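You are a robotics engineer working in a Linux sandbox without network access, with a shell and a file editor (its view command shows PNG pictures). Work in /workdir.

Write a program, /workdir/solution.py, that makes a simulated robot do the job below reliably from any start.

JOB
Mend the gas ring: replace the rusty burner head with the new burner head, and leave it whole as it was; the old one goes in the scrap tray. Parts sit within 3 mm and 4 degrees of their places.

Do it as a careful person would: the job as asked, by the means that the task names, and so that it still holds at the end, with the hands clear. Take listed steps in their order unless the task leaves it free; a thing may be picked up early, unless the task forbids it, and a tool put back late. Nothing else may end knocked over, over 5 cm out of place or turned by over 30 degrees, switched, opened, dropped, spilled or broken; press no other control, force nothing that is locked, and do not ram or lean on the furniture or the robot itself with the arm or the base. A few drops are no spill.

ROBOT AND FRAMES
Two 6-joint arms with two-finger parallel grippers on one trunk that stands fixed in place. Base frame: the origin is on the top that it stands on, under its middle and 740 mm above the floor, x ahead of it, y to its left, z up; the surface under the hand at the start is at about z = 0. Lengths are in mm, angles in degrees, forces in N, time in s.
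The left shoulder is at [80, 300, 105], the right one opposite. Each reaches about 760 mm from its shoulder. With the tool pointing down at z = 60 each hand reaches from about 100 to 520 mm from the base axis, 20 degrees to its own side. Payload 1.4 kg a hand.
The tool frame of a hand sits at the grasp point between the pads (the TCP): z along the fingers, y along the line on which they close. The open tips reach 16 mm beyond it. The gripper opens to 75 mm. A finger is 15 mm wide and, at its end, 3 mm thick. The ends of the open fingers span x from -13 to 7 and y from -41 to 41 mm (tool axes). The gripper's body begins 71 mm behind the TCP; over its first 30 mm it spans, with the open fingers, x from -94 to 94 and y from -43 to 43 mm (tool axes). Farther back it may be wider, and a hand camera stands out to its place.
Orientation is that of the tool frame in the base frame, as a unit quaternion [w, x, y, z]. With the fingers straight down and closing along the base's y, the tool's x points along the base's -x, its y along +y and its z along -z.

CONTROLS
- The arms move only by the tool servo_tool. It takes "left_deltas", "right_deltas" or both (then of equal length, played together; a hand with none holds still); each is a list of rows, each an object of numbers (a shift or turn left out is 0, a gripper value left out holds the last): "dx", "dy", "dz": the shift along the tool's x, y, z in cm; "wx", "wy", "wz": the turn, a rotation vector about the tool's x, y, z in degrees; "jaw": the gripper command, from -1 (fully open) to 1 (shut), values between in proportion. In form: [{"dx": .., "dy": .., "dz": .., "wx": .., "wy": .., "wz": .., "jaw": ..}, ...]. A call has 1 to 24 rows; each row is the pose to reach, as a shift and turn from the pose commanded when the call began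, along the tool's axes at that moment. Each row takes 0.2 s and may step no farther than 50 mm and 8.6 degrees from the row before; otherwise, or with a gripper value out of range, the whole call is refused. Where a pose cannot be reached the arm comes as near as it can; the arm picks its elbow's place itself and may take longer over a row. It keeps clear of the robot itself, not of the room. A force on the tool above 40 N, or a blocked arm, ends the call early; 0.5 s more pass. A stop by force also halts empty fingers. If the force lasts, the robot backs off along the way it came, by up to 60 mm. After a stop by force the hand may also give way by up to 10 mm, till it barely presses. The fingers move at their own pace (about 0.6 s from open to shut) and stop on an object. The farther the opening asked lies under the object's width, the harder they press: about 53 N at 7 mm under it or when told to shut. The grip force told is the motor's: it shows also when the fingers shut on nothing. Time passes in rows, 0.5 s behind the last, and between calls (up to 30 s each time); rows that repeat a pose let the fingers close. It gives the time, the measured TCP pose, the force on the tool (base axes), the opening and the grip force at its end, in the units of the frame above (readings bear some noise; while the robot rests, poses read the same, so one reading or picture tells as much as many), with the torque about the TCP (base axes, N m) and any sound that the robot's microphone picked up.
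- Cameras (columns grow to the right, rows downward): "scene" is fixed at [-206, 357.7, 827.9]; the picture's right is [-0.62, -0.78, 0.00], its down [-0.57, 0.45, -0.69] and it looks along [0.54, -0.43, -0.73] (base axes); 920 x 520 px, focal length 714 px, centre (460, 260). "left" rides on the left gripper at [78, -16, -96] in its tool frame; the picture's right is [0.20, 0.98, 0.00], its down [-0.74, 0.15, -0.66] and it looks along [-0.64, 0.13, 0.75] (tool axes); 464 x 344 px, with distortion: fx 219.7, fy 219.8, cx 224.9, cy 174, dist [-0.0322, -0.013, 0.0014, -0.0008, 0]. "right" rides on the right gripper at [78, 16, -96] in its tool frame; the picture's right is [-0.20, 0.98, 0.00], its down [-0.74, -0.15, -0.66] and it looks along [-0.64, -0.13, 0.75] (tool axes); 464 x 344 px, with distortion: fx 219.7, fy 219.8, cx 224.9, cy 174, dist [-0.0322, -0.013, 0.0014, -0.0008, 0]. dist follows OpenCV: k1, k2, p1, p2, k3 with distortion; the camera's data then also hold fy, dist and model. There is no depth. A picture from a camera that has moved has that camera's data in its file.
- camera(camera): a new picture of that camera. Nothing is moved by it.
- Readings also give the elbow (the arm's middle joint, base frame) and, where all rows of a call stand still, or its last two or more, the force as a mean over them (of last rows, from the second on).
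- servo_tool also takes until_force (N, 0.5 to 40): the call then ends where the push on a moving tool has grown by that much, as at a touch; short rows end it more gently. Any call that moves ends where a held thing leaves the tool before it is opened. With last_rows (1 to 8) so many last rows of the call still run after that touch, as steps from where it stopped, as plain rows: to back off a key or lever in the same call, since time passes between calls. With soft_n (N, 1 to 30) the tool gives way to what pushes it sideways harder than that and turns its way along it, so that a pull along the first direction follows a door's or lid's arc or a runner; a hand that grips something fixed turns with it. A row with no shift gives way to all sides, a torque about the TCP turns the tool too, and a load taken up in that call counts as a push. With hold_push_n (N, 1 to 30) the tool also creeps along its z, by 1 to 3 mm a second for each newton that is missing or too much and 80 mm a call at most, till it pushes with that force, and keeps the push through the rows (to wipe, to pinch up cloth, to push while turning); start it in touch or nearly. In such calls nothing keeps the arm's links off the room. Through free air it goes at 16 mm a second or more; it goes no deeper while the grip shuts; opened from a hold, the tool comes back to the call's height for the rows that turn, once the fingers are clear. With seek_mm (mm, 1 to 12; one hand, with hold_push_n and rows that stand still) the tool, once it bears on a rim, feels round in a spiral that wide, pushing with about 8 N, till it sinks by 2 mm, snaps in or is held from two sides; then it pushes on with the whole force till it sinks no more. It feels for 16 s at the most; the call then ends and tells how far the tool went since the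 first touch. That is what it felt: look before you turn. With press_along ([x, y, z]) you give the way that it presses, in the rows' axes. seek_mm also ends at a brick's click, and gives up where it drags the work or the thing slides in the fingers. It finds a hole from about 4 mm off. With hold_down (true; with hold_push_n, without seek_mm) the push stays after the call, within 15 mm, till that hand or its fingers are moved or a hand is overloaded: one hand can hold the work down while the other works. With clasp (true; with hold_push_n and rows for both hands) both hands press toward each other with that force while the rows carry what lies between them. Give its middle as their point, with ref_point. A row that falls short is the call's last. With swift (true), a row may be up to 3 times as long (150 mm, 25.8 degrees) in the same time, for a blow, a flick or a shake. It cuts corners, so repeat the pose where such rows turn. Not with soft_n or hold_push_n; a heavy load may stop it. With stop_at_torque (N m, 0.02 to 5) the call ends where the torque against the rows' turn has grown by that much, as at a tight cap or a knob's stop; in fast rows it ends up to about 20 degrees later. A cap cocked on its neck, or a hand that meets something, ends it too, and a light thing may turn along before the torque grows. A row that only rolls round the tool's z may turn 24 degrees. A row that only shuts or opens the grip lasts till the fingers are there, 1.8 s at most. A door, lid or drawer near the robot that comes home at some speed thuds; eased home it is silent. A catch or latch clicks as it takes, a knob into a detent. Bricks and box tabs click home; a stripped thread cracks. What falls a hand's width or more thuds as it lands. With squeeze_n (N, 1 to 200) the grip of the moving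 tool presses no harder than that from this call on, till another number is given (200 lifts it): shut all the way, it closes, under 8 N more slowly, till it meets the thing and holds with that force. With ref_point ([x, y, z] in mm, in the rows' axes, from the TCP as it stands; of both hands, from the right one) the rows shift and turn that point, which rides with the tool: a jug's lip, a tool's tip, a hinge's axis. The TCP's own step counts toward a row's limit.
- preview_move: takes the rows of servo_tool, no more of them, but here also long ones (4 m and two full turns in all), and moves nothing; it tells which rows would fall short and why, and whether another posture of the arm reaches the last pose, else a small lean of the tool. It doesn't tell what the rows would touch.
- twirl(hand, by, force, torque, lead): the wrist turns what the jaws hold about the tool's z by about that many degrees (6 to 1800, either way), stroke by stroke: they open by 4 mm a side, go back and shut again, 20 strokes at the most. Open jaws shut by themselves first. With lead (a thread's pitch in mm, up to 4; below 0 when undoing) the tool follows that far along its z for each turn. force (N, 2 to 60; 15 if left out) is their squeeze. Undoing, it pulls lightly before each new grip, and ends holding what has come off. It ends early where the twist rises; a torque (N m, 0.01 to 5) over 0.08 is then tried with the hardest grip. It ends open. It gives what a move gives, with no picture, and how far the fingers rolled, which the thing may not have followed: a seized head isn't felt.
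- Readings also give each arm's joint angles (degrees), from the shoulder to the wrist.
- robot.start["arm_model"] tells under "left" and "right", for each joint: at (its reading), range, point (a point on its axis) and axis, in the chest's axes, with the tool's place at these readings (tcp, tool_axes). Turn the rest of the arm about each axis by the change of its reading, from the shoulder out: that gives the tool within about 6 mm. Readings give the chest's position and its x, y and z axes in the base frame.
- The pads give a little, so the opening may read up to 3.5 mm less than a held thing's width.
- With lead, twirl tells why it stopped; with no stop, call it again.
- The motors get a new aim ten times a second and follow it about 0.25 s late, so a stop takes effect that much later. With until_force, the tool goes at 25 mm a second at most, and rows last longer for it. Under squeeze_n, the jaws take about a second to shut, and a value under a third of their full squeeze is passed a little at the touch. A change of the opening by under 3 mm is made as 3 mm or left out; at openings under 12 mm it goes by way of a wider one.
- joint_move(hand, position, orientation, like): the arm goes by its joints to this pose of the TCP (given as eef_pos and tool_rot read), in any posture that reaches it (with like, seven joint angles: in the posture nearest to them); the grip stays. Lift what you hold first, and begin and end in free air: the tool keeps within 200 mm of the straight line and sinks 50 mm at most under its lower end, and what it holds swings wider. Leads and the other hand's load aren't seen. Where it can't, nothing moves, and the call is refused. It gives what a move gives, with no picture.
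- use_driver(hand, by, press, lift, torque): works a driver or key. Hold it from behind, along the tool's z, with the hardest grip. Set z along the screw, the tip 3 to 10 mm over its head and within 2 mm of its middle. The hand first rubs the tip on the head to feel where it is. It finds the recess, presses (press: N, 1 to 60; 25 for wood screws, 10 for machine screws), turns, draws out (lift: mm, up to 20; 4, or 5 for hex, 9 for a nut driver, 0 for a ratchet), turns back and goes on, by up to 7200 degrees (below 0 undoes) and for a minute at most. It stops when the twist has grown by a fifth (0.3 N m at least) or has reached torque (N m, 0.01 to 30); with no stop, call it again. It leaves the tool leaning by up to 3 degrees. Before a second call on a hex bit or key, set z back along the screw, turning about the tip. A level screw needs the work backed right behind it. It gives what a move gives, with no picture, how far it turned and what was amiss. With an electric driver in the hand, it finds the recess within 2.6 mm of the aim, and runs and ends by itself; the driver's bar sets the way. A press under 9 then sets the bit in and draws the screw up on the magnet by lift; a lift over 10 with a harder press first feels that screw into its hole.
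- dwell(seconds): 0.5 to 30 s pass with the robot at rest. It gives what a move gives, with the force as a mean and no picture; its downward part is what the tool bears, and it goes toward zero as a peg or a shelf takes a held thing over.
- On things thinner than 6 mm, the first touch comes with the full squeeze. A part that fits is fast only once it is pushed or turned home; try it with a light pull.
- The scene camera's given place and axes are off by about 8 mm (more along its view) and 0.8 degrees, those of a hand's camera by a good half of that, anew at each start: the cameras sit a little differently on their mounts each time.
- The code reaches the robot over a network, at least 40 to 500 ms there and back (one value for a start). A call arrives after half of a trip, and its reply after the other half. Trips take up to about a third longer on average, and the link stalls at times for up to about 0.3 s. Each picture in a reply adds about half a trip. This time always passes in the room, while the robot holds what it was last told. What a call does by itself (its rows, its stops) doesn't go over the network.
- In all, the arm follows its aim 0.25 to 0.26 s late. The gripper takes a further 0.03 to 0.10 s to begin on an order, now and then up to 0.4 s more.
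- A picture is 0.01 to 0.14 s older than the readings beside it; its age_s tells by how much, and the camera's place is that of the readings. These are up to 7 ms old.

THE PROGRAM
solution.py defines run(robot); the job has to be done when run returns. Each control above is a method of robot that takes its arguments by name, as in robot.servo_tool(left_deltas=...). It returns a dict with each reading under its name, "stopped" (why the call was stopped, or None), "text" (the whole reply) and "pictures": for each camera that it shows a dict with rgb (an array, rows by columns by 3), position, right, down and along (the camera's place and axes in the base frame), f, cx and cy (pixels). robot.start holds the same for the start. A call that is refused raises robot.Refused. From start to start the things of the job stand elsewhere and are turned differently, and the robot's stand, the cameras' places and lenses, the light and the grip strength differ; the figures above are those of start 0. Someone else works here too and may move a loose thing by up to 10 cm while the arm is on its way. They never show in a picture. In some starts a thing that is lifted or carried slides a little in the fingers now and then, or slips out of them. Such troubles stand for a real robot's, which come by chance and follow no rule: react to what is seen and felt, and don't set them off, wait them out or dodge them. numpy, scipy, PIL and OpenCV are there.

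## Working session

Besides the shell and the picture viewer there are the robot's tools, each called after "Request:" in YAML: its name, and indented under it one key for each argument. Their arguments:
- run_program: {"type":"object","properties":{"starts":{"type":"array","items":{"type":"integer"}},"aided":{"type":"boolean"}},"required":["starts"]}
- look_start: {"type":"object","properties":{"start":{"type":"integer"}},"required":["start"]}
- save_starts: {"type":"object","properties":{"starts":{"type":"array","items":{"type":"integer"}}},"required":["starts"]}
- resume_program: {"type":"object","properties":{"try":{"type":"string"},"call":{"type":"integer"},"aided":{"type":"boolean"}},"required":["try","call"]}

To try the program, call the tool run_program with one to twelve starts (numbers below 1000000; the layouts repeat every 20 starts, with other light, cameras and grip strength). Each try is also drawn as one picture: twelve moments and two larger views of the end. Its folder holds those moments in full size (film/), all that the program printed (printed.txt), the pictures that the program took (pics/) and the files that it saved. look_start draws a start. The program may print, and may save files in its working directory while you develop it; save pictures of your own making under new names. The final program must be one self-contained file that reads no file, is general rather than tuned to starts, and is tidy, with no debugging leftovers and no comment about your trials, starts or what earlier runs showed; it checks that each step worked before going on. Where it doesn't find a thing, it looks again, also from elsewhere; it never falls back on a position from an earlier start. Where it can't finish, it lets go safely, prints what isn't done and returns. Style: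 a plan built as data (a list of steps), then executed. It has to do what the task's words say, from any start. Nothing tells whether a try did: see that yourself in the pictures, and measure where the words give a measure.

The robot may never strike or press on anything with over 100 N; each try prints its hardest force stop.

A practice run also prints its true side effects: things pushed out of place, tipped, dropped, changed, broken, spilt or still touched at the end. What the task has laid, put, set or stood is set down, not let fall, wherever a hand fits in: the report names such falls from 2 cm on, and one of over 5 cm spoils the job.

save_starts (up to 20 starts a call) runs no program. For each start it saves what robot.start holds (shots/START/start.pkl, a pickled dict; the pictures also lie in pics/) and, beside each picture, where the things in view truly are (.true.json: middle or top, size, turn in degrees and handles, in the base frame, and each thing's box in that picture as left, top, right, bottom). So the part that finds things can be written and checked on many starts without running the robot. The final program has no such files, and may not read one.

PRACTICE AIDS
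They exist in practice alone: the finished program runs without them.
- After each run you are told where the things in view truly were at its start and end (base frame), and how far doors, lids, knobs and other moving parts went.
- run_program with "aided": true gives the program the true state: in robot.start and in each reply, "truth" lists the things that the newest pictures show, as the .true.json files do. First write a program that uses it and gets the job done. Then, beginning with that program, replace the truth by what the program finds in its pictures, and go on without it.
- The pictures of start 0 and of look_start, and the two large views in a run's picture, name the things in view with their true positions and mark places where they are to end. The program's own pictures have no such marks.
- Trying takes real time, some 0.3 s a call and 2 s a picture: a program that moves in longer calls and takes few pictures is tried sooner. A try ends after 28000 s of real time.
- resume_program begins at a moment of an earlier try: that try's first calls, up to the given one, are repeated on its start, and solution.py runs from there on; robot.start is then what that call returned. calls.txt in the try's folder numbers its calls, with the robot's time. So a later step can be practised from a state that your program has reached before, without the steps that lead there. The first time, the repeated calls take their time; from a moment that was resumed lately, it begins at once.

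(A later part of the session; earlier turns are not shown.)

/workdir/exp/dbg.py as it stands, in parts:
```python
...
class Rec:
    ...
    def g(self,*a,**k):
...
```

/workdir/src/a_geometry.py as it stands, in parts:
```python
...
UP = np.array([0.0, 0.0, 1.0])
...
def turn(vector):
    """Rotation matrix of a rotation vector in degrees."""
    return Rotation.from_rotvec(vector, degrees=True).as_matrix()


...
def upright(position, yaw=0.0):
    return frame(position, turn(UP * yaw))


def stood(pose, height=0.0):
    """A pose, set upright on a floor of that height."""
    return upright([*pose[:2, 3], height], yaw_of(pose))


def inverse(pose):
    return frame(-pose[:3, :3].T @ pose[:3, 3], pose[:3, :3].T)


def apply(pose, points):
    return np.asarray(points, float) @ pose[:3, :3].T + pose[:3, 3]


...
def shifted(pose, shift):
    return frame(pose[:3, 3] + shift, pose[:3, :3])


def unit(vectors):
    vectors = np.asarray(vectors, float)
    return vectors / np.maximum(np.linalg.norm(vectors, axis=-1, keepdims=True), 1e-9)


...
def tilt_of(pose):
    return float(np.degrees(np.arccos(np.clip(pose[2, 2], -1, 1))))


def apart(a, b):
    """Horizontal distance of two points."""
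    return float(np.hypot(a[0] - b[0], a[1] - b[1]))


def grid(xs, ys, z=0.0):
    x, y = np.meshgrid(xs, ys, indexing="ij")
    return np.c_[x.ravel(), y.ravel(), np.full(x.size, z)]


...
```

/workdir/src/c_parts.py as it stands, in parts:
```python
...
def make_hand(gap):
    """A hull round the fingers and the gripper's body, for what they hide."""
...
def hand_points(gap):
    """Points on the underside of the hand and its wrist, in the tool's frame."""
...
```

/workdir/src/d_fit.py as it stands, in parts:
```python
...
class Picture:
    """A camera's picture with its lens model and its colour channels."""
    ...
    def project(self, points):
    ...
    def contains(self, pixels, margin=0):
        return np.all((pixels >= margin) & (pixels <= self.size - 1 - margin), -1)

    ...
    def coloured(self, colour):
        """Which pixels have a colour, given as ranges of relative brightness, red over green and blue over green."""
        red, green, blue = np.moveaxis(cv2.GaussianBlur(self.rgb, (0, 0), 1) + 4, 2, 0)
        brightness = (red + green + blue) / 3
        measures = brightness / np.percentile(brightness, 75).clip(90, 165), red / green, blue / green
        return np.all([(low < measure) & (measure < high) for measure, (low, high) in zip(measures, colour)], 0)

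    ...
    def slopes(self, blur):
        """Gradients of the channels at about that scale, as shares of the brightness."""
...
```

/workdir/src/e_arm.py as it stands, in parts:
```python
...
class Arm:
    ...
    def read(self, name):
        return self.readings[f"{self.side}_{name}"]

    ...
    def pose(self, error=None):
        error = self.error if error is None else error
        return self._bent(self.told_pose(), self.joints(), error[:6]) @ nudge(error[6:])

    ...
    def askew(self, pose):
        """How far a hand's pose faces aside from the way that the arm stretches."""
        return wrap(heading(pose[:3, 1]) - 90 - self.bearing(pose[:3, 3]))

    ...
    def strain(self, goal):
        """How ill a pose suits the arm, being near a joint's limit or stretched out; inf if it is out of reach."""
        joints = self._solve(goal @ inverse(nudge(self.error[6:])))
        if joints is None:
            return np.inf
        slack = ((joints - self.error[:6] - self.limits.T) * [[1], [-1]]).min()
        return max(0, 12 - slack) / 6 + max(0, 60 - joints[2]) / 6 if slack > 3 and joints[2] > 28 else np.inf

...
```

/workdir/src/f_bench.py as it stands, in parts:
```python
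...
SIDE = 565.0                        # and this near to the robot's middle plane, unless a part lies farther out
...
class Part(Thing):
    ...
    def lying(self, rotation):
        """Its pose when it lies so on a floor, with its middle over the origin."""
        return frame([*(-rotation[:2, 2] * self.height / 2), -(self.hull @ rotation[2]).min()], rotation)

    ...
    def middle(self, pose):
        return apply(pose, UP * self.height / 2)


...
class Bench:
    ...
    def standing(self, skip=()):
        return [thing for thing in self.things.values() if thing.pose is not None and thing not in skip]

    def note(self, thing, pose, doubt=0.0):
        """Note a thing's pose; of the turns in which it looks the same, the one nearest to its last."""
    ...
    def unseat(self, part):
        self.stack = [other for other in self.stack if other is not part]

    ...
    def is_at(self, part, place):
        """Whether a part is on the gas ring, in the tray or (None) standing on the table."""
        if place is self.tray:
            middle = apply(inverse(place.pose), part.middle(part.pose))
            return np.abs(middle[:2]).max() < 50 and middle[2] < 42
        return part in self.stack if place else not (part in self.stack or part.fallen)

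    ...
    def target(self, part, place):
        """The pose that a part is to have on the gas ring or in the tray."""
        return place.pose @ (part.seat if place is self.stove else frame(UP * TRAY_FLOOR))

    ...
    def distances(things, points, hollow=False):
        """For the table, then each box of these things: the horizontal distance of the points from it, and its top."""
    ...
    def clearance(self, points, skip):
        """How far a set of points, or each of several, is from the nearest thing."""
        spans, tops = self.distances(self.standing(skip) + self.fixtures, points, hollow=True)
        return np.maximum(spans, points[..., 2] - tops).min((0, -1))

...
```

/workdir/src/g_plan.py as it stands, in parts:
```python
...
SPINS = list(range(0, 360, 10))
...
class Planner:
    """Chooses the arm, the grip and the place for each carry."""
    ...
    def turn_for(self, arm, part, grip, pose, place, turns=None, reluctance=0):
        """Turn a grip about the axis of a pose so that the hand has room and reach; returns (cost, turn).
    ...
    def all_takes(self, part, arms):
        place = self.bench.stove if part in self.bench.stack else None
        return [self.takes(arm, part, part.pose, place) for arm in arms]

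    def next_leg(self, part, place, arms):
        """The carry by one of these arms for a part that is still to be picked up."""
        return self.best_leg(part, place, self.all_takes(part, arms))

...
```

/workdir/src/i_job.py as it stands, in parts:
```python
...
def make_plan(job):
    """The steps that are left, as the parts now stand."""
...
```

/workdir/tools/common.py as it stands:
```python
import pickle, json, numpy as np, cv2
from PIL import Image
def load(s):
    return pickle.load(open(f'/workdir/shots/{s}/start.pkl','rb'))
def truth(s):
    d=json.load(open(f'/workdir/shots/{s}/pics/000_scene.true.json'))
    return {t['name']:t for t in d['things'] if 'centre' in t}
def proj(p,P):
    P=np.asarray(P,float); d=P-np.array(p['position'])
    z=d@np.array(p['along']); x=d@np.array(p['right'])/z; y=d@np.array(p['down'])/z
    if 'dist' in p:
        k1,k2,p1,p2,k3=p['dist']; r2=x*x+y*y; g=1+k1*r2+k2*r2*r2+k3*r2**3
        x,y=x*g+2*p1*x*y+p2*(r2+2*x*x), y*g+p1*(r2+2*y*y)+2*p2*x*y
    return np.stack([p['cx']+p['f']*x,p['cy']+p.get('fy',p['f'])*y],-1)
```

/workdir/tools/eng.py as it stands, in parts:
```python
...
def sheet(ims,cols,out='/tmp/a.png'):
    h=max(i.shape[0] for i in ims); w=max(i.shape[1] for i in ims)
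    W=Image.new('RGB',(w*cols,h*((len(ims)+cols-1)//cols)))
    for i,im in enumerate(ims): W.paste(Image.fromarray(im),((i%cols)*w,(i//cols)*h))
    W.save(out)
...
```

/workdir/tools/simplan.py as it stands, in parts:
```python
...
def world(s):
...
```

```bash
cd /workdir/tools; export OMP_NUM_THREADS=1 OPENBLAS_NUM_THREADS=1; cat > simfuzz.py <<'E'
from simplan import *
STEPS=[('pan support',None),('burner cap',None),('flame ring',None),('rusty burner head','t'),('new burner head','s'),('flame ring','s'),('burner cap','s'),('pan support','s')]
class J: pass
def do(b,arms,pl,p,place):
    if b.is_at(p,None) and not any(pl.all_takes(p,arms)): p.fallen=True
    f=p.fallen; leg=pl.next_leg(p,place,arms); b.unseat(p); p.taken=None if f else leg.grip
    tl=tilt_of(leg.target); m=p.middle(leg.target); p.stopovers+=leg.place is not place
    txt=f' |{p.name[:3] if p.name[0]!="b" else "cap"}{"*"*f} {leg.arm.side[0].upper()} {leg.cost:.1f}'+(f' ({m[0]:.0f},{m[1]:.0f})' if leg.place is None else '')
    p.pose=None
    if tl<20: b.note(p,stood(leg.target,leg.target[2,3] if leg.place else 0)); p.fallen=leg.place is b.tray
    else:
        p.pose=leg.target
        if 95<tl<105: ax=unit(np.cross(UP,p.pose[:3,2])); p.pose=shifted(p.lying(turn(-10*ax)@p.pose[:3,:3]),[*m[:2],0])
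    if leg.place is b.stove: b.stack.append(p)
    return txt
def one(s):
    b,arms=world(s%20); pl=Planner(b,arms); g=np.random.default_rng(s); j=J(); j.bench=b; j.planner=pl
    for t in b.things.values(): t.doubt=0
    stop=int(g.integers(0,9)); t0=time.time(); last=None
    for k in range(stop+1):
        plan=make_plan(j)
        if not plan: break
        last=plan[0].part
        if k<stop: do(b,arms,pl,*plan[0])
    p=last; b.unseat(p); p.fallen=False; p.pose=None
    while True:
        c=np.array([g.uniform(60,600),g.uniform(*YR),0]); wall=max(570,c[1]+p.radius)
        if b.distances(b.standing([p])+b.trunk,c[None])[0].min()>p.radius+2 and min(apart(c,a.base) for a in arms)<RMAX: break
    b.note(p,upright(c,g.uniform(-180,180))); p.fallen=abs(c[1])>SIDE; p.taken=None
    out=f'{s:3d} {p.name[-6:]} stop{stop} at ({c[0]:.0f},{c[1]:.0f})'; n0=len(make_plan(j))
    for k in range(16):
        plan=make_plan(j)
        if not plan: return 'ok',k-n0,out
        try: out+=do(b,arms,pl,*plan[0])
        except Failure as e: return 'FAIL',0,out+' FAIL '+plan[0].part.name
    return 'LOOP',0,out+' LOOP'
YR=eval(sys.argv[3]) if len(sys.argv)>3 else (-500,600); RMAX=560
if __name__=='__main__':
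    from collections import Counter
    c=Counter()
    for r,n,out in Pool(2).imap(one,range(*map(int,sys.argv[1:3]))):
        c[r,n]+=1
        if r!='ok' or n>2: print(out[:330],flush=True)
    print(sorted(c.items()))
E
time python simfuzz.py 0 300
```

```text
multiprocessing.pool.RemoteTraceback: 
"""
Traceback (most recent call last):
  File "/workdir/tools/simfuzz.py", line 34, in one
    try: out+=do(b,arms,pl,*plan[0])
              ~~^^^^^^^^^^^^^^^^^^^^
  File "/workdir/tools/simfuzz.py", line 8, in do
    txt=f' |{p.name[:3] if p.name[0]!="b" else "cap"}{"*"*f} {leg.arm.side[0].upper()} {leg.cost:.1f}'+(f' ({m[0]:.0f},{m[1]:.0f})' if leg.place is None else '')
                                                      ~~~^~
TypeError: can't multiply sequence by non-int of type 'numpy.bool'
"""

The above exception was the direct cause of the following exception:

Traceback (most recent call last):
  File "/workdir/tools/simfuzz.py", line 41, in <module>
    for r,n,out in Pool(2).imap(one,range(*map(int,sys.argv[1:3]))):
                   ~~~~~~~~~~~~^^^^^^^^^^^^^^^^^^^^^^^^^^^^^^^^^^^^
TypeError: can't multiply sequence by non-int of type 'numpy.bool'

real	0m1.063s
user	0m1.590s
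sys	0m0.094s
```

```bash
cd /workdir/tools; export OMP_NUM_THREADS=1 OPENBLAS_NUM_THREADS=1; sed -i 's/f=p.fallen; leg/f=bool(p.fallen); leg/' simfuzz.py; time python simfuzz.py 0 300
```

```text
 46 r head stop4 at (396,527) |pan L 2.0 (340,383) |pan L 1.9 (340,383) |pan L 1.9 (340,383) |pan L 1.9 (340,383) |pan L 1.9 (340,383) |pan L 1.9 (340,383) |pan L 1.9 (340,383) |pan L 1.9 (340,383) |pan L 1.9 (340,383) |pan L 1.9 (340,383) |pan L 1.9 (340,383) |pan L 1.9 (340,383) |pan L 1.9 (340,383) |pan L 1.9 (340,383) |pan L
 50 er cap stop7 at (510,103) FAIL burner cap
 83 er cap stop6 at (84,192) FAIL burner cap
106 r head stop4 at (311,561) |pan L 1.7 (364,407) |pan L 1.6 (364,407) |pan L 1.6 (364,407) |pan L 1.6 (364,407) |pan L 1.6 (364,407) |pan L 1.6 (364,407) |pan L 1.6 (364,407) |pan L 1.6 (364,407) |pan L 1.6 (364,407) |pan L 1.6 (364,407) |pan L 1.6 (364,407) |pan L 1.6 (364,407) |pan L 1.6 (364,407) |pan L 1.6 (364,407) |pan L
124 er cap stop7 at (484,566) FAIL burner cap
202 er cap stop1 at (431,-170) |fla L 3.5 (196,467) |rus L 1.5 (136,-25) |rus R 0.3 |new R 2.7 (136,-25) |new L 2.0 |fla L 0.9 |cap R 2.2 (232,-61) |cap L 2.3 |pan L 0.7
215 er cap stop7 at (85,594) FAIL burner cap
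230 r head stop5 at (339,505) |pan L 1.4 (388,347) |pan L 1.3 (388,347) |pan L 1.3 (388,347) |pan L 1.3 (388,347) |pan L 1.3 (388,347) |pan L 1.3 (388,347) |pan L 1.3 (388,347) |pan L 1.3 (388,347) |pan L 1.3 (388,347) |pan L 1.3 (388,347) |pan L 1.3 (388,347) |pan L 1.3 (388,347) |pan L 1.3 (388,347) |pan L 1.3 (388,347) |pan L
240 er cap stop7 at (260,516) |pan L 1.3 (388,431) |pan L 1.1 (388,431) |pan L 1.1 (388,431) |pan L 1.1 (388,431) |pan L 1.1 (388,431) |pan L 1.1 (388,431) |pan L 1.1 (388,431) |pan L 1.1 (388,431) |pan L 1.1 (388,431) |pan L 1.1 (388,431) |pan L 1.1 (388,431) |pan L 1.1 (388,431) |pan L 1.1 (388,431) |pan L 1.1 (388,431) |pan L
257 er cap stop6 at (246,592) FAIL burner cap
285 er cap stop6 at (190,558) FAIL burner cap
295 er cap stop1 at (95,558) |fla L 2.5 (232,467) |rus L 1.1 (232,23) |rus R 0.0 |new L 1.4 |fla L 0.8 FAIL burner cap
[(('FAIL', 0), 7), (('LOOP', 0), 4), (('ok', 0), 201), (('ok', 1), 69), (('ok', 2), 18), (('ok', 3), 1)]
real	1m55.257s
user	3m46.383s
sys	0m1.310s
```

```bash
cd /workdir/tools; export OMP_NUM_THREADS=1 OPENBLAS_NUM_THREADS=1; grep -n "def hand_points" -A22 ../src/c_parts.py; cat > /tmp/why.py <<'E'
import sys; sys.path.insert(0,'/workdir/tools'); sys.argv=sys.argv[:1]
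from simfuzz import *
def setup(s):
    b,arms=world(s%20); pl=Planner(b,arms); g=np.random.default_rng(s); j=J(); j.bench=b; j.planner=pl
    for t in b.things.values(): t.doubt=0
    stop=int(g.integers(0,9)); last=None
    for k in range(stop+1):
        plan=make_plan(j)
        if not plan: break
        last=plan[0].part
        if k<stop: do(b,arms,pl,*plan[0])
    p=last; b.unseat(p); p.fallen=False; p.pose=None
    while True:
        c=np.array([g.uniform(60,600),g.uniform(*YR),0])
        if b.distances(b.standing([p])+b.trunk,c[None])[0].min()>p.radius+2 and min(apart(c,a.base) for a in arms)<RMAX: break
    b.note(p,upright(c,g.uniform(-180,180))); p.fallen=True; p.taken=None
    return b,arms,pl,p
if __name__=='__main__':
  for s in (50,83,124,215,257,285,295,46,106,230,240):
    b,arms,pl,p=setup(s); c=p.pose[:3,3]; arm=min(arms,key=lambda a:apart(a.base,c))
    print(s,p.name,c.round(),'r',round(p.radius),'base',arm.base.round(),'extent',np.round(b.extent),{t.name:round(float(b.distances([t],c[None])[0].min())) for t in b.standing([p])+b.trunk if b.distances([t],c[None])[0].min()<170})
    print('   takes',[len(t) for t in pl.all_takes(p,arms)])
    hand=hand_points(p.opening); res=[]
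    for lean in range(-50,61,10):
        grip=p.grip(p.sites[0],lean,p.tips.fallen)
        for a in range(0,360,10):
            T=p.pose@upright(0,a)@grip
            res.append((round(float(b.clearance(apply(T,hand),[p]))),lean,round(arm.askew(T)),round(arm.strain(T),1)))
    print('   clear',sorted(res,reverse=True)[:4]); print('   reach',sorted([r for r in res if r[3]<np.inf],reverse=True)[:4])
E
python /tmp/why.py
```

```text
89:def hand_points(gap):
90-    """Points on the underside of the hand and its wrist, in the tool's frame."""
91-    points = [grid(np.linspace(-94, 10, 6), np.linspace(-62, 62, 6), -69), grid([64, 96], [-30, 0, 30], -80),
92-              *(grid([-40, 40], [0], z) for z in (-130, -180))]
93-    for side in (-1, 1):
94-        tip, knee, root = finger_sections(gap, side)
95-        points += [*np.linspace(tip, knee, 3), *np.linspace(knee, root, 6)[1:]]
96-    return np.vstack(points)
50 burner cap [510. 103.   0.] r 19 base [ 60. 300.   0.] extent [-565.  565.] {'leaflet': 21, 'gas ring': 29, 'new burner head': 105, 'flame ring': 101}
   takes [0, 0]
   clear [(-5, 20, 54, np.float64(0.1)), (-6, 20, -6, 0.0), (-8, 20, 64, np.float64(0.7)), (-8, 20, -16, 0.0)]
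   reach [(-5, 20, 54, np.float64(0.1)), (-6, 20, -6, 0.0), (-8, 20, 64, np.float64(0.7)), (-8, 20, -16, 0.0)]
83 burner cap [ 84. 192.   0.] r 19 base [ 60. 300.   0.] extent [-565.  565.] {'gas ring': 67, 'new burner head': 155, 'flame ring': 151, 'mast': 160, "arm's foot": 31}
   takes [0, 0]
   clear [(4, 50, 141, inf), (3, 50, 150, inf), (2, 60, 122, inf), (2, -50, -58, 0.0)]
   reach [(2, -50, -58, 0.0), (1, -50, -48, 0.0), (1, -50, -67, 0.0), (0, -50, -77, 0.0)]
124 burner cap [484. 566.   0.] r 19 base [ 60. 300.   0.] extent [-565.  585.] {'pan support': 153}
   takes [0, 0]
   clear [(12, 60, 58, 0.0), (12, 50, 58, 0.0), (11, -50, -122, np.float64(0.9)), (8, 60, 68, 0.0)]
   reach [(12, 60, 58, 0.0), (12, 50, 58, 0.0), (11, -50, -122, np.float64(0.9)), (8, 60, 68, 0.0)]
215 burner cap [ 85. 594.   0.] r 19 base [ 60. 300.   0.] extent [-565.  613.] {}
   takes [0, 0]
   clear [(10, 60, 2, np.float64(1.1)), (10, 50, 2, np.float64(0.3)), (10, -50, -178, inf), (9, 60, 12, np.float64(0.9))]
   reach [(10, 60, 2, np.float64(1.1)), (10, 50, 2, np.float64(0.3)), (9, 60, 12, np.float64(0.9)), (8, 50, 12, np.float64(0.1))]
257 burner cap [246. 592.   0.] r 19 base [ 60. 300.   0.] extent [-565.  611.] {'pan support': 165}
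   takes [0, 0]
   clear [(12, 60, 34, 0.0), (11, 50, 34, 0.0), (11, -50, -146, inf), (7, 60, 44, 0.0)]
   reach [(12, 60, 34, 0.0), (11, 50, 34, 0.0), (7, 60, 44, 0.0), (7, 60, 24, 0.0)]
285 burner cap [190. 558.   0.] r 19 base [ 60. 300.   0.] extent [-565.  577.] {}
   takes [0, 0]
   clear [(10, 60, 24, np.float64(0.4)), (10, 50, 24, 0.0), (9, 60, 34, 0.0), (9, 50, 34, 0.0)]
   reach [(10, 60, 24, np.float64(0.4)), (10, 50, 24, 0.0), (9, 60, 34, 0.0), (9, 50, 34, 0.0)]
295 burner cap [ 95. 558.   0.] r 19 base [ 60. 300.   0.] extent [-565.  577.] {}
   takes [0, 0]
   clear [(9, 60, 14, inf), (9, 50, 14, inf), (9, 50, 3, inf), (8, -50, -166, inf)]
   reach [(3, 50, 24, np.float64(1.3)), (0, 60, 35, np.float64(0.5)), (-3, 60, 45, 0.0), (-3, 60, -28, np.float64(1.4))]
46 new burner head [396. 527.   0.] r 36 base [ 60. 300.   0.] extent [-565.  565.] {'pan support': 45}
   takes [4, 0]
   clear [(5, 40, 67, 0.0), (4, 60, 108, inf), (4, 50, 78, 0.0), (4, 50, 68, 0.0)]
   reach [(5, 40, 67, 0.0), (4, 50, 78, 0.0), (4, 50, 68, 0.0), (2, 50, 88, np.float64(0.3))]
106 new burner head [311. 561.   0.] r 36 base [ 60. 300.   0.] extent [-565.  597.] {'burner cap': 120, 'pan support': 78}
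   takes [7, 0]
   clear [(11, 50, 35, 0.0), (9, -40, -166, inf), (6, 50, 45, 0.0), (6, -40, -115, 0.0)]
   reach [(11, 50, 35, 0.0), (6, 50, 45, 0.0), (6, -40, -115, 0.0), (5, 50, 55, 0.0)]
230 new burner head [339. 505.   0.] r 36 base [ 60. 300.   0.] extent [-565.  565.] {'burner cap': 99, 'pan support': 44}
   takes [11, 0]
   clear [(9, -30, 161, inf), (9, -40, 161, inf), (7, 50, 103, inf), (7, -30, 171, inf)]
   reach [(6, 30, 62, 0.0), (5, 50, 11, 0.0), (5, 40, 92, np.float64(0.4)), (4, 30, 42, 0.0)]
240 burner cap [260. 516.   0.] r 19 base [ 60. 300.   0.] extent [-565.  565.] {'pan support': 26}
   takes [4, 0]
   clear [(2, 30, 38, 0.0), (1, 60, 18, np.float64(0.6)), (1, 60, 8, np.float64(1.0)), (1, 60, -2, np.float64(1.1))]
   reach [(2, 30, 38, 0.0), (1, 60, 18, np.float64(0.6)), (1, 60, 8, np.float64(1.0)), (1, 60, -2, np.float64(1.1))]
```

```bash
cd /workdir/tools; export OMP_NUM_THREADS=1 OPENBLAS_NUM_THREADS=1; sed -n 55,96p ../src/c_parts.py; cat > /tmp/why2.py <<'E'
exec(open('/tmp/why.py').read().split("if __name__")[0])
b,arms,pl,p=setup(257); hand=hand_points(p.opening); arm=arms[0]
for lean in range(-50,61,10):
  for tips in (p.tips.fallen,p.tips.seated+3):
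    g=p.grip(p.sites[0],lean,tips); P=apply(g,hand); m=P[:,2]-0.13*(17-hand[:,2]).clip(0,100)
    print(lean,tips,'margin',m.min().round(1),hand[m.argmin()].round(),'front',P[:,0].max().round(),'back',P[:,0].min().round(),'side',P[:,1].max().round(), pl.turn_for(arm,p,g,p.pose,None,SPINS)[0])
E
python /tmp/why2.py; python simflip.py 0 6 '(1,6,2,1,6,5,1)'
```

```text
def make_fingers(gap):
    """The fingertips as the hand's camera sees them, in the tool's frame."""
    def section(side, z, thickness, back_z):
        front, back = (side * (gap / 2 - 0.28 + 0.048 * (16 - v)) for v in (z, back_z))
        x, out = -3.8 - 0.887 * (16 - back_z), side * thickness
        return [(x, back, back_z), (6, front, z), (6, front + out, z), (x, back + out, back_z)]

    shape = Shape()
    for side in (-1, 1):
        knee = section(side, -10.7, 6.58, -10.7)
        shape.block(section(side, 16, 3.04, 14.5), knee, DARK, (3, 0, 10))
        shape.block(knee, section(side, -28.8, 13.2, -28.8), DARK, (0, 0, 18))
    return shape


def finger_sections(gap, side):
    """Cross-sections of a hull round one finger, from its tip to its root."""
    inner = side * (gap / 2 - 1.2)
    return [rectangle(-5 - 0.887 * (16 - z), 7, inner, inner + side * thickness, z)
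            for z, thickness in ((17, 5), (-10, 10), (-66, 30))]


def make_hand(gap):
    """A hull round the fingers and the gripper's body, for what they hide."""
    shape = Shape().block(rectangle(-60, 22, -90, 90, -62), rectangle(-60, 22, -90, 90, -100))
    for side in (-1, 1):
        tip, knee, root = finger_sections(gap, side)
        shape.block(tip, knee).block(knee, root)
    return shape


@cache
def hand_points(gap):
    """Points on the underside of the hand and its wrist, in the tool's frame."""
    points = [grid(np.linspace(-94, 10, 6), np.linspace(-62, 62, 6), -69), grid([64, 96], [-30, 0, 30], -80),
              *(grid([-40, 40], [0], z) for z in (-130, -180))]
    for side in (-1, 1):
        tip, knee, root = finger_sections(gap, side)
        points += [*np.linspace(tip, knee, 3), *np.linspace(knee, root, 6)[1:]]
    return np.vstack(points)
-50 9 margin -16.5 [-94. -62. -69.] front 173.0 back -8.0 side 62.0 inf
-50 16.5 margin -9.0 [-94. -62. -69.] front 173.0 back -8.0 side 62.0 inf
-40 9 margin 5.1 [-94. -62. -69.] front 155.0 back -14.0 side 62.0 inf
-40 16.5 margin 12.6 [-94. -62. -69.] front 155.0 back -14.0 side 62.0 inf
-30 9 margin 8.1 [ -4. -24.  17.] front 132.0 back -36.0 side 62.0 inf
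-30 16.5 margin 15.6 [ -4. -24.  17.] front 132.0 back -36.0 side 62.0 inf
-20 9 margin 8.0 [ -4. -24.  17.] front 117.0 back -58.0 side 62.0 inf
-20 16.5 margin 15.5 [ -4. -24.  17.] front 117.0 back -58.0 side 62.0 inf
-10 9 margin 8.0 [ -4. -24.  17.] front 108.0 back -78.0 side 62.0 inf
-10 16.5 margin 15.5 [ -4. -24.  17.] front 108.0 back -78.0 side 62.0 inf
0 9 margin 8.0 [ -4. -24.  17.] front 95.0 back -95.0 side 62.0 inf
0 16.5 margin 15.5 [ -4. -24.  17.] front 95.0 back -95.0 side 62.0 inf
10 9 margin 7.8 [  7. -24.  17.] front 79.0 back -110.0 side 62.0 inf
10 16.5 margin 15.3 [  7. -24.  17.] front 79.0 back -110.0 side 62.0 inf
20 9 margin 7.7 [  7. -24.  17.] front 62.0 back -121.0 side 62.0 inf
20 16.5 margin 15.2 [  7. -24.  17.] front 62.0 back -121.0 side 62.0 inf
30 9 margin 7.6 [  7. -24.  17.] front 42.0 back -130.0 side 62.0 inf
30 16.5 margin 15.1 [  7. -24.  17.] front 42.0 back -130.0 side 62.0 inf
40 9 margin 7.6 [  7. -24.  17.] front 21.0 back -153.0 side 62.0 inf
40 16.5 margin 15.1 [  7. -24.  17.] front 21.0 back -153.0 side 62.0 inf
50 9 margin -10.8 [ 96. -30. -80.] front 7.0 back -172.0 side 62.0 inf
50 16.5 margin -3.3 [ 96. -30. -80.] front 7.0 back -172.0 side 62.0 inf
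60 9 margin -33.6 [ 96. -30. -80.] front 7.0 back -186.0 side 62.0 inf
60 16.5 margin -26.1 [ 96. -30. -80.] front 7.0 back -186.0 side 62.0 inf
 0  cap1 (435,327,0) |L 40 t100 l40/40 (508,395) |L 15 t15 l41/36 (340,-49) 2s
 1  cap6 (385,144,62) |R 33 t100 l40/41 (244,-181) |L 12 t15 l41/38 (172,-157) 4s
 2 ring2 (450,281,0) |L 32 t100 l40/57 (208,-133) |R 5 t0 l51/40 (208,-133) 4s
 3  cap1 (283,435,0) |L 34 t100 l40/43 (556,395) |L 12 t15 l36/45 (508,455) 2s
 4  cap6 (380,311,58) |L 29 t90 l50/40 (220,-73) |R 7 t15 l40/35 (220,-73) 3s
 5 ring5 (230,330,0) |L 30 t90 l40/56 (220,-157) |R 6 t0 l51/40 (256,-181) 4s
```

```bash
cd /workdir/runs; ls -d 026*; ls 026_start92 026_start92/pics | head -120 | tr '\n' ' '; cd ../tools; python - <<'E'
from eng import *
ims=[]
for s in (0,3,7,12,15,18):
    d=load(s); ims.append(cv2.resize(np.array(d['pictures']['scene']['rgb']),None,fx=0.6,fy=0.6,interpolation=cv2.INTER_AREA))
sheet(ims,3)
E
```

```text
026_start100
026_start101
026_start102
026_start103
026_start92
026_start93
026_start94
026_start95
026_start96
026_start97
026_start98
026_start99
026_start92: calls.txt film film.png pics printed.txt solution.py  026_start92/pics: 000_left.json 000_left.png 000_right.json 000_right.png 000_scene.json 000_scene.png 001_scene.json 001_scene.png 006_left.json 006_left.png 010_left.json 010_left.png 015_left.json 015_left.png 020_left.json 020_left.png 023_left.json 023_left.png 036_left.json 036_left.png 040_left.json 040_left.png 044_left.json 044_left.png 048_left.json 048_left.png 057_left.json 057_left.png 060_left.json 060_left.png 063_left.json 063_left.png 066_left.json 066_left.png 069_left.json 069_left.png 072_left.json 072_left.png 075_left.json 075_left.png 078_left.json 078_left.png 081_left.json 081_left.png 084_left.json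 084_left.png 088_left.json 088_left.png 092_left.json 092_left.png 095_left.json 095_left.png 097_left.json 097_left.png 100_left.json 100_left.png 104_left.json 104_left.png 106_left.json 106_left.png 109_left.json 109_left.png 111_left.json 111_left.png 115_left.json 115_left.png 118_left.json 118_left.png 122_left.json 122_left.png 124_left.json 124_left.png 128_left.json 128_left.png 131_left.json 131_left.png 135_left.json 135_left.png 137_left.json 137_left.png 142_left.json 142_left.png 144_left.json 144_left.png 146_left.json 146_left.png 149_left.json 149_left.png 151_left.json 151_left.png 153_left.json 153_left.png 157_left.json 157_left.png 159_left.json 159_left.png 161_left.json 161_left.png 164_left.json 164_left.png 166_left.json 166_left.png 169_left.json 169_left.png 171_left.json 171_left.png 173_left.json 173_left.png 176_left.json 176_left.png 178_left.json 
```

View /tmp/a.png

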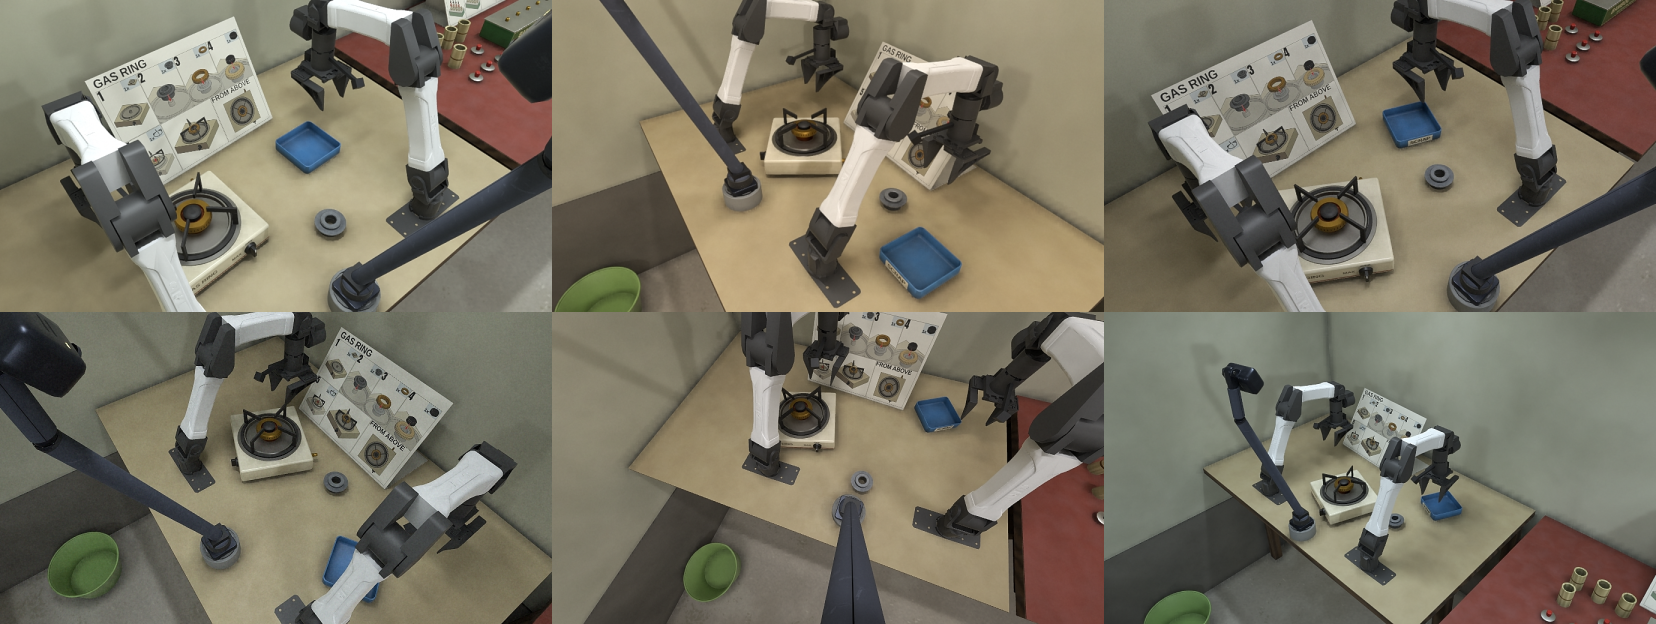

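```bash
cd /workdir/tools; export OMP_NUM_THREADS=1 OPENBLAS_NUM_THREADS=1; sed -n 1,75p ../src/d_fit.py; cat > /tmp/wall.py <<'E'
import sys; sys.path.insert(0,'/workdir/tools')
from eng import *
def pic(path):
    j=json.load(open(path.replace('.png','.json'))); j['rgb']=np.array(Image.open(path).convert('RGB')); return Picture(j)
if __name__=='__main__':
  ims=[]
  for n in (57,60,63,66,69,72):
    p=pic(f'/workdir/runs/026_start92/pics/{n:03d}_left.png'); im=p.rgb.copy()
    for y in range(500,801,50):
        P=apply(inverse(p.told),grid(np.arange(0,700,5),[y])); P=P[P[:,2]>20]; px=p.project(P); px=px[p.contains(px)].astype(int); im[px[:,1],px[:,0]]=(255,0,0) if y%100 else (0,0,255)
    ims.append(im)
  sheet(ims,3)
E
python /tmp/wall.py
```

```text
# ---------------------------------------------------------------- fitting shapes to pictures

CHANCE = 0.3    # score that a fit may have with nothing there
FOUND = 0.45    # from which a thing counts as seen where it is expected
SURE = 0.6      # from which it does anywhere
CLEAR = 0.67    # and from which no better fit is sought
ENOUGH = 40     # edge samples that have to be in view


class Picture:
    """A camera's picture with its lens model and its colour channels."""

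    def __init__(self, data):
        self.rgb = np.asarray(data["rgb"], np.float32)
        self.size = np.array(self.rgb.shape[1::-1])
        self.focal = np.array([data["f"], data.get("fy", data["f"])])
        self.centre = np.array([data["cx"], data["cy"]]) - 0.5
        self.lens = np.array(data.get("dist", np.zeros(5)), float)
        axes = np.column_stack([data["right"], data["down"], data["along"]])
        self.told = frame(data["position"], Rotation.from_matrix(axes).as_matrix())
        self.channels = self.rgb @ CHANNELS.T
        self.channels[..., 1:] = cv2.GaussianBlur(self.channels[..., 1:], (0, 0), 0.6)
        self.channels[..., BLUENESS] = self.channels[..., BLUENESS].clip(0)
        self._slopes = {}

    def project(self, points):
        depth = np.maximum(points[..., 2], 1.0)
        x, y = points[..., 0] / depth, points[..., 1] / depth
        k1, k2, p1, p2, k3 = self.lens
        r2 = np.minimum(x * x + y * y, 2.5)
        gain = 1 + r2 * (k1 + r2 * (k2 + r2 * k3))
        bent = [x * gain + 2 * p1 * x * y + p2 * (r2 + 2 * x * x), y * gain + 2 * p2 * x * y + p1 * (r2 + 2 * y * y)]
        return np.stack(bent, -1) * self.focal + self.centre

    def rays(self, pixels):
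        pixels = np.asarray(pixels, float)
        rays = np.concatenate([(pixels - self.centre) / self.focal, np.ones_like(pixels[..., :1])], -1)
        for _ in range(5):
            rays[..., :2] += (pixels - self.project(rays)) / self.focal
        return unit(rays)

    def contains(self, pixels, margin=0):
        return np.all((pixels >= margin) & (pixels <= self.size - 1 - margin), -1)

    def sample(self, image, pixels):
        pixels = pixels.astype(np.float32)
        return cv2.remap(image, pixels[..., 0], pixels[..., 1], cv2.INTER_LINEAR, borderMode=cv2.BORDER_REPLICATE)

    def coloured(self, colour):
        """Which pixels have a colour, given as ranges of relative brightness, red over green and blue over green."""
        red, green, blue = np.moveaxis(cv2.GaussianBlur(self.rgb, (0, 0), 1) + 4, 2, 0)
        brightness = (red + green + blue) / 3
        measures = brightness / np.percentile(brightness, 75).clip(90, 165), red / green, blue / green
        return np.all([(low < measure) & (measure < high) for measure, (low, high) in zip(measures, colour)], 0)

    def cover(self, solids):
        """For each pixel, how far off it meets the solids: as in Shape.meets."""
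        columns, rows = (np.arange(1, size, 3) for size in self.size)
        rays = self.rays(np.stack(np.meshgrid(columns, rows), -1).reshape(-1, 2))
        first = cast(solids, 0 * rays, rays).reshape(2, len(rows), len(columns))
        return first[:, np.minimum(np.arange(self.size[1]) // 3, len(rows) - 1)[:, None],
                     np.minimum(np.arange(self.size[0]) // 3, len(columns) - 1)]

    def slopes(self, blur):
        """Gradients of the channels at about that scale, as shares of the brightness."""
        blur = 1.3 * 1.5 ** max(0, round(np.log(blur / 1.3) / np.log(1.5)))
        if blur not in self._slopes:
            soft = cv2.GaussianBlur(self.channels, (0, 0), blur)
            self._slopes[blur] = blur * np.stack(np.gradient(soft, axis=(1, 0)), -1) / (soft[..., :1, None] + 25)
        return self._slopes[blur]


def cast(solids, starts, rays):Traceback (most recent call last):
    typemode, rawmode, color_modes = _fromarray_typemap[typekey]
                                     ~~~~~~~~~~~~~~~~~~^^^^^^^^^
KeyError: ((1, 1, 3), '<f4')

The above exception was the direct cause of the following exception:

Traceback (most recent call last):
  File "/tmp/wall.py", line 12, in <module>
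    sheet(ims,3)
    ~~~~~^^^^^^^
  File "/workdir/tools/eng.py", line 20, in sheet
    for i,im in enumerate(ims): W.paste(Image.fromarray(im),((i%cols)*w,(i//cols)*h))
                                        ~~~~~~~~~~~~~~~^^^^
TypeError: Cannot handle this data type: (1, 1, 3), <f4
```

View /tmp/a.png

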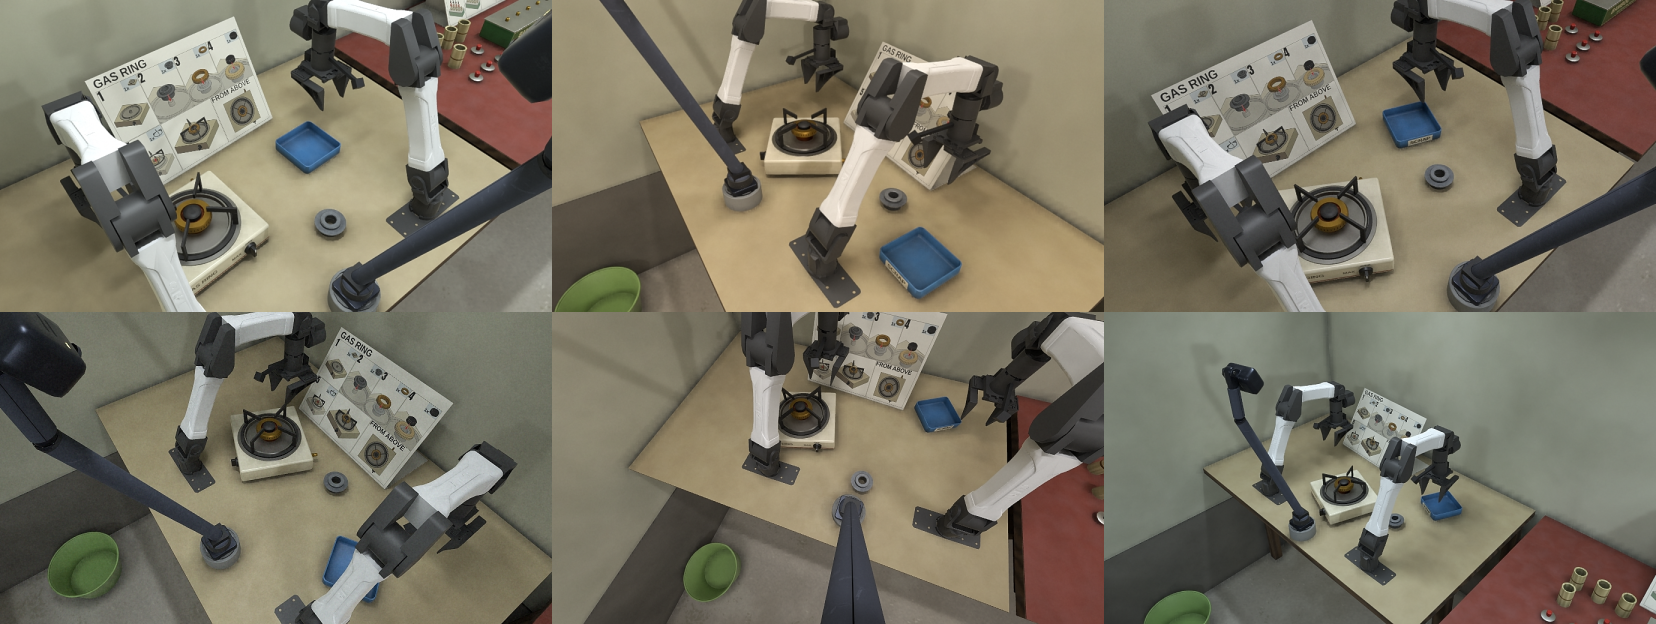

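```bash
cd /workdir/tools; export OMP_NUM_THREADS=1 OPENBLAS_NUM_THREADS=1; sed -i 's/im=p.rgb.copy()/im=p.rgb.astype(np.uint8)/' /tmp/wall.py; python /tmp/wall.py; grep -n "CHANNELS\|BLUENESS" ../src/b_shapes.py
```

```text
6:BRIGHTNESS, WARMTH, GOLDNESS, REDNESS, BLUENESS = range(5)
7:CHANNELS = np.float32([[1 / 3, 1 / 3, 1 / 3], [1, 1, -2], [0.44, 0.48, -1.23], [1.32, -1.44, 0], [-0.8, 0, 0.8]])
11:GREY, BRASS, RUST, BLUE = (WARMTH, 1), (GOLDNESS, -1), (REDNESS, -1), (BLUENESS, -1)
```

View /tmp/a.png

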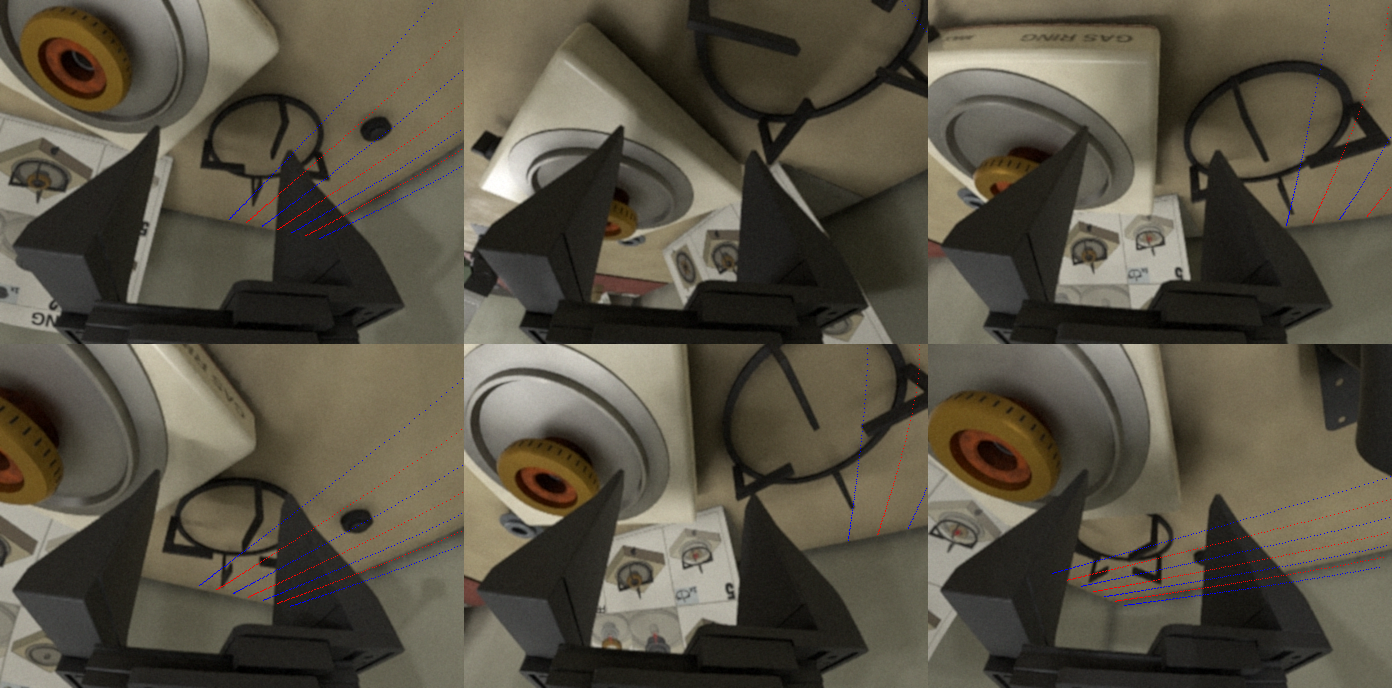

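```bash
cd /workdir/tools; export OMP_NUM_THREADS=1 OPENBLAS_NUM_THREADS=1; cat > /tmp/wall2.py <<'E'
exec(open('/tmp/wall.py').read().split("if __name__")[0])
from multiprocessing import Pool
cv2.setNumThreads(1)
hand=make_hand(70)
def prof(path):
    j=json.load(open(path.replace('.png','.json')))
    pos=np.array(j['position']); al=np.array(j['along'])
    if pos[1]<330 or al[1]<0.15 or pos[2]>260: return None
    p=pic(path); ys=np.arange(520,860,3.); hit=pos+al*pos[2]/-al[2]; x=np.clip(hit[0],150,500); xs=x+np.arange(-100,101,4.)
    P=apply(inverse(p.told),grid(xs,ys)); px=p.project(P); c,r=np.round(px).astype(int).clip(0,p.size-1).T
    dark=p.coloured(((0,0.52),(0.7,1.27),(0.66,1.4)))&(p.rgb.mean(2)<55)
    cov=cv2.dilate(dark.astype(np.uint8),np.ones((17,17),np.uint8))
    shows=(p.contains(px)&(P[:,2]>20)&(cov[r,c]==0)).reshape(len(xs),-1)
    S=np.linalg.norm(p.slopes(2)[r,c],axis=2).reshape(len(xs),len(ys),5)
    S[~shows]=np.nan; ok=shows.sum(0)>8
    if ok[:int((800-520)/3)].mean()<0.9: return None
    import warnings; warnings.simplefilter('ignore')
    m=np.nanmedian(S,0); m[~ok]=0
    k=np.argmax(m[:,1]); base=m[:max(1,k-10)]
    return ys[k],m[max(0,k-4):k+5].max(0),np.percentile(base,90,axis=0),path
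def run(d):
    out=[r for r in map(prof,sorted(glob.glob(d+'/pics/*_left.png'))) if r]
    return d,out
np.set_printoptions(precision=3,suppress=True,linewidth=200)
for d,out in Pool(2).imap(run,sorted(glob.glob('/workdir/runs/02[016]_*'))):
    if out: print(d[-12:],len(out),'y',np.percentile([o[0] for o in out],[0,50,100]),'joint min',np.min([o[1][:3] for o in out],0),'base med',np.median([o[2][:3] for o in out],0))
E
python /tmp/wall2.py
```

```text
/020_start69 6 y [562. 712. 715.] joint min [0.075 0.095 0.031] base med [0.014 0.009 0.003]
/020_start70 5 y [682. 682. 685.] joint min [0.087 0.103 0.03 ] base med [0.012 0.006 0.003]
/020_start71 8 y [529. 700. 703.] joint min [0.035 0.109 0.033] base med [0.009 0.006 0.002]
/020_start72 5 y [742. 748. 751.] joint min [0.055 0.074 0.031] base med [0.01  0.007 0.003]
/020_start73 9 y [532. 751. 766.] joint min [0.035 0.115 0.034] base med [0.015 0.01  0.004]
/020_start74 6 y [685. 694. 697.] joint min [0.078 0.111 0.038] base med [0.006 0.005 0.002]
/020_start75 11 y [538. 829. 859.] joint min [0.014 0.008 0.002] base med [0.011 0.007 0.003]
/020_start76 5 y [646. 649. 652.] joint min [0.068 0.111 0.039] base med [0.008 0.005 0.003]
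/020_start77 5 y [784. 787. 787.] joint min [0.111 0.119 0.031] base med [0.013 0.007 0.003]
/020_start78 5 y [703. 706. 709.] joint min [0.104 0.125 0.039] base med [0.011 0.006 0.002]
/020_start79 10 y [736.  749.5 763. ] joint min [0.082 0.101 0.028] base med [0.008 0.006 0.003]
/021_start80 8 y [649. 655. 673.] joint min [0.063 0.094 0.03 ] base med [0.01  0.008 0.004]
/021_start82 10 y [658. 661. 661.] joint min [0.049 0.058 0.018] base med [0.012 0.007 0.004]
/021_start84 11 y [739. 748. 757.] joint min [0.05  0.066 0.027] base med [0.009 0.005 0.002]
/021_start85 10 y [625. 628. 634.] joint min [0.088 0.093 0.027] base med [0.012 0.007 0.004]
/021_start86 9 y [784. 817. 826.] joint min [0.091 0.101 0.029] base med [0.01  0.007 0.003]
/021_start87 9 y [685. 694. 697.] joint min [0.101 0.117 0.032] base med [0.013 0.007 0.003]
/021_start89 5 y [688. 706. 709.] joint min [0.081 0.102 0.035] base med [0.01  0.006 0.002]
/021_start90 5 y [667. 670. 670.] joint min [0.092 0.121 0.036] base med [0.012 0.006 0.003]
/021_start91 8 y [706. 727. 733.] joint min [0.09  0.108 0.034] base med [0.011 0.007 0.003]
026_start100 8 y [631. 646. 658.] joint min [0.036 0.038 0.022] base med [0.008 0.005 0.002]
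026_start101 5 y [766. 772. 778.] joint min [0.105 0.114 0.031] base med [0.009 0.006 0.003]
026_start102 10 y [652. 655. 655.] joint min [0.1   0.13  0.042] base med [0.009 0.006 0.002]
/026_start92 13 y [736. 745. 772.] joint min [0.068 0.102 0.029] base med [0.013 0.007 0.003]
/026_start93 8 y [739.  749.5 757. ] joint min [0.099 0.124 0.035] base med [0.012 0.008 0.002]
/026_start94 1 y [694. 694. 694.] joint min [0.1   0.111 0.035] base med [0.015 0.006 0.003]
/026_start95 11 y [526. 829. 859.] joint min [0.026 0.023 0.004] base med [0.011 0.007 0.002]
/026_start96 3 y [631. 640. 640.] joint min [0.099 0.102 0.028] base med [0.009 0.005 0.003]
/026_start97 11 y [760. 769. 781.] joint min [0.104 0.123 0.036] base med [0.008 0.006 0.003]
/026_start98 10 y [565. 709. 718.] joint min [0.091 0.126 0.041] base med [0.013 0.009 0.002]
/026_start99 10 y [745. 757. 763.] joint min [0.079 0.097 0.029] base med [0.008 0.005 0.002]
```

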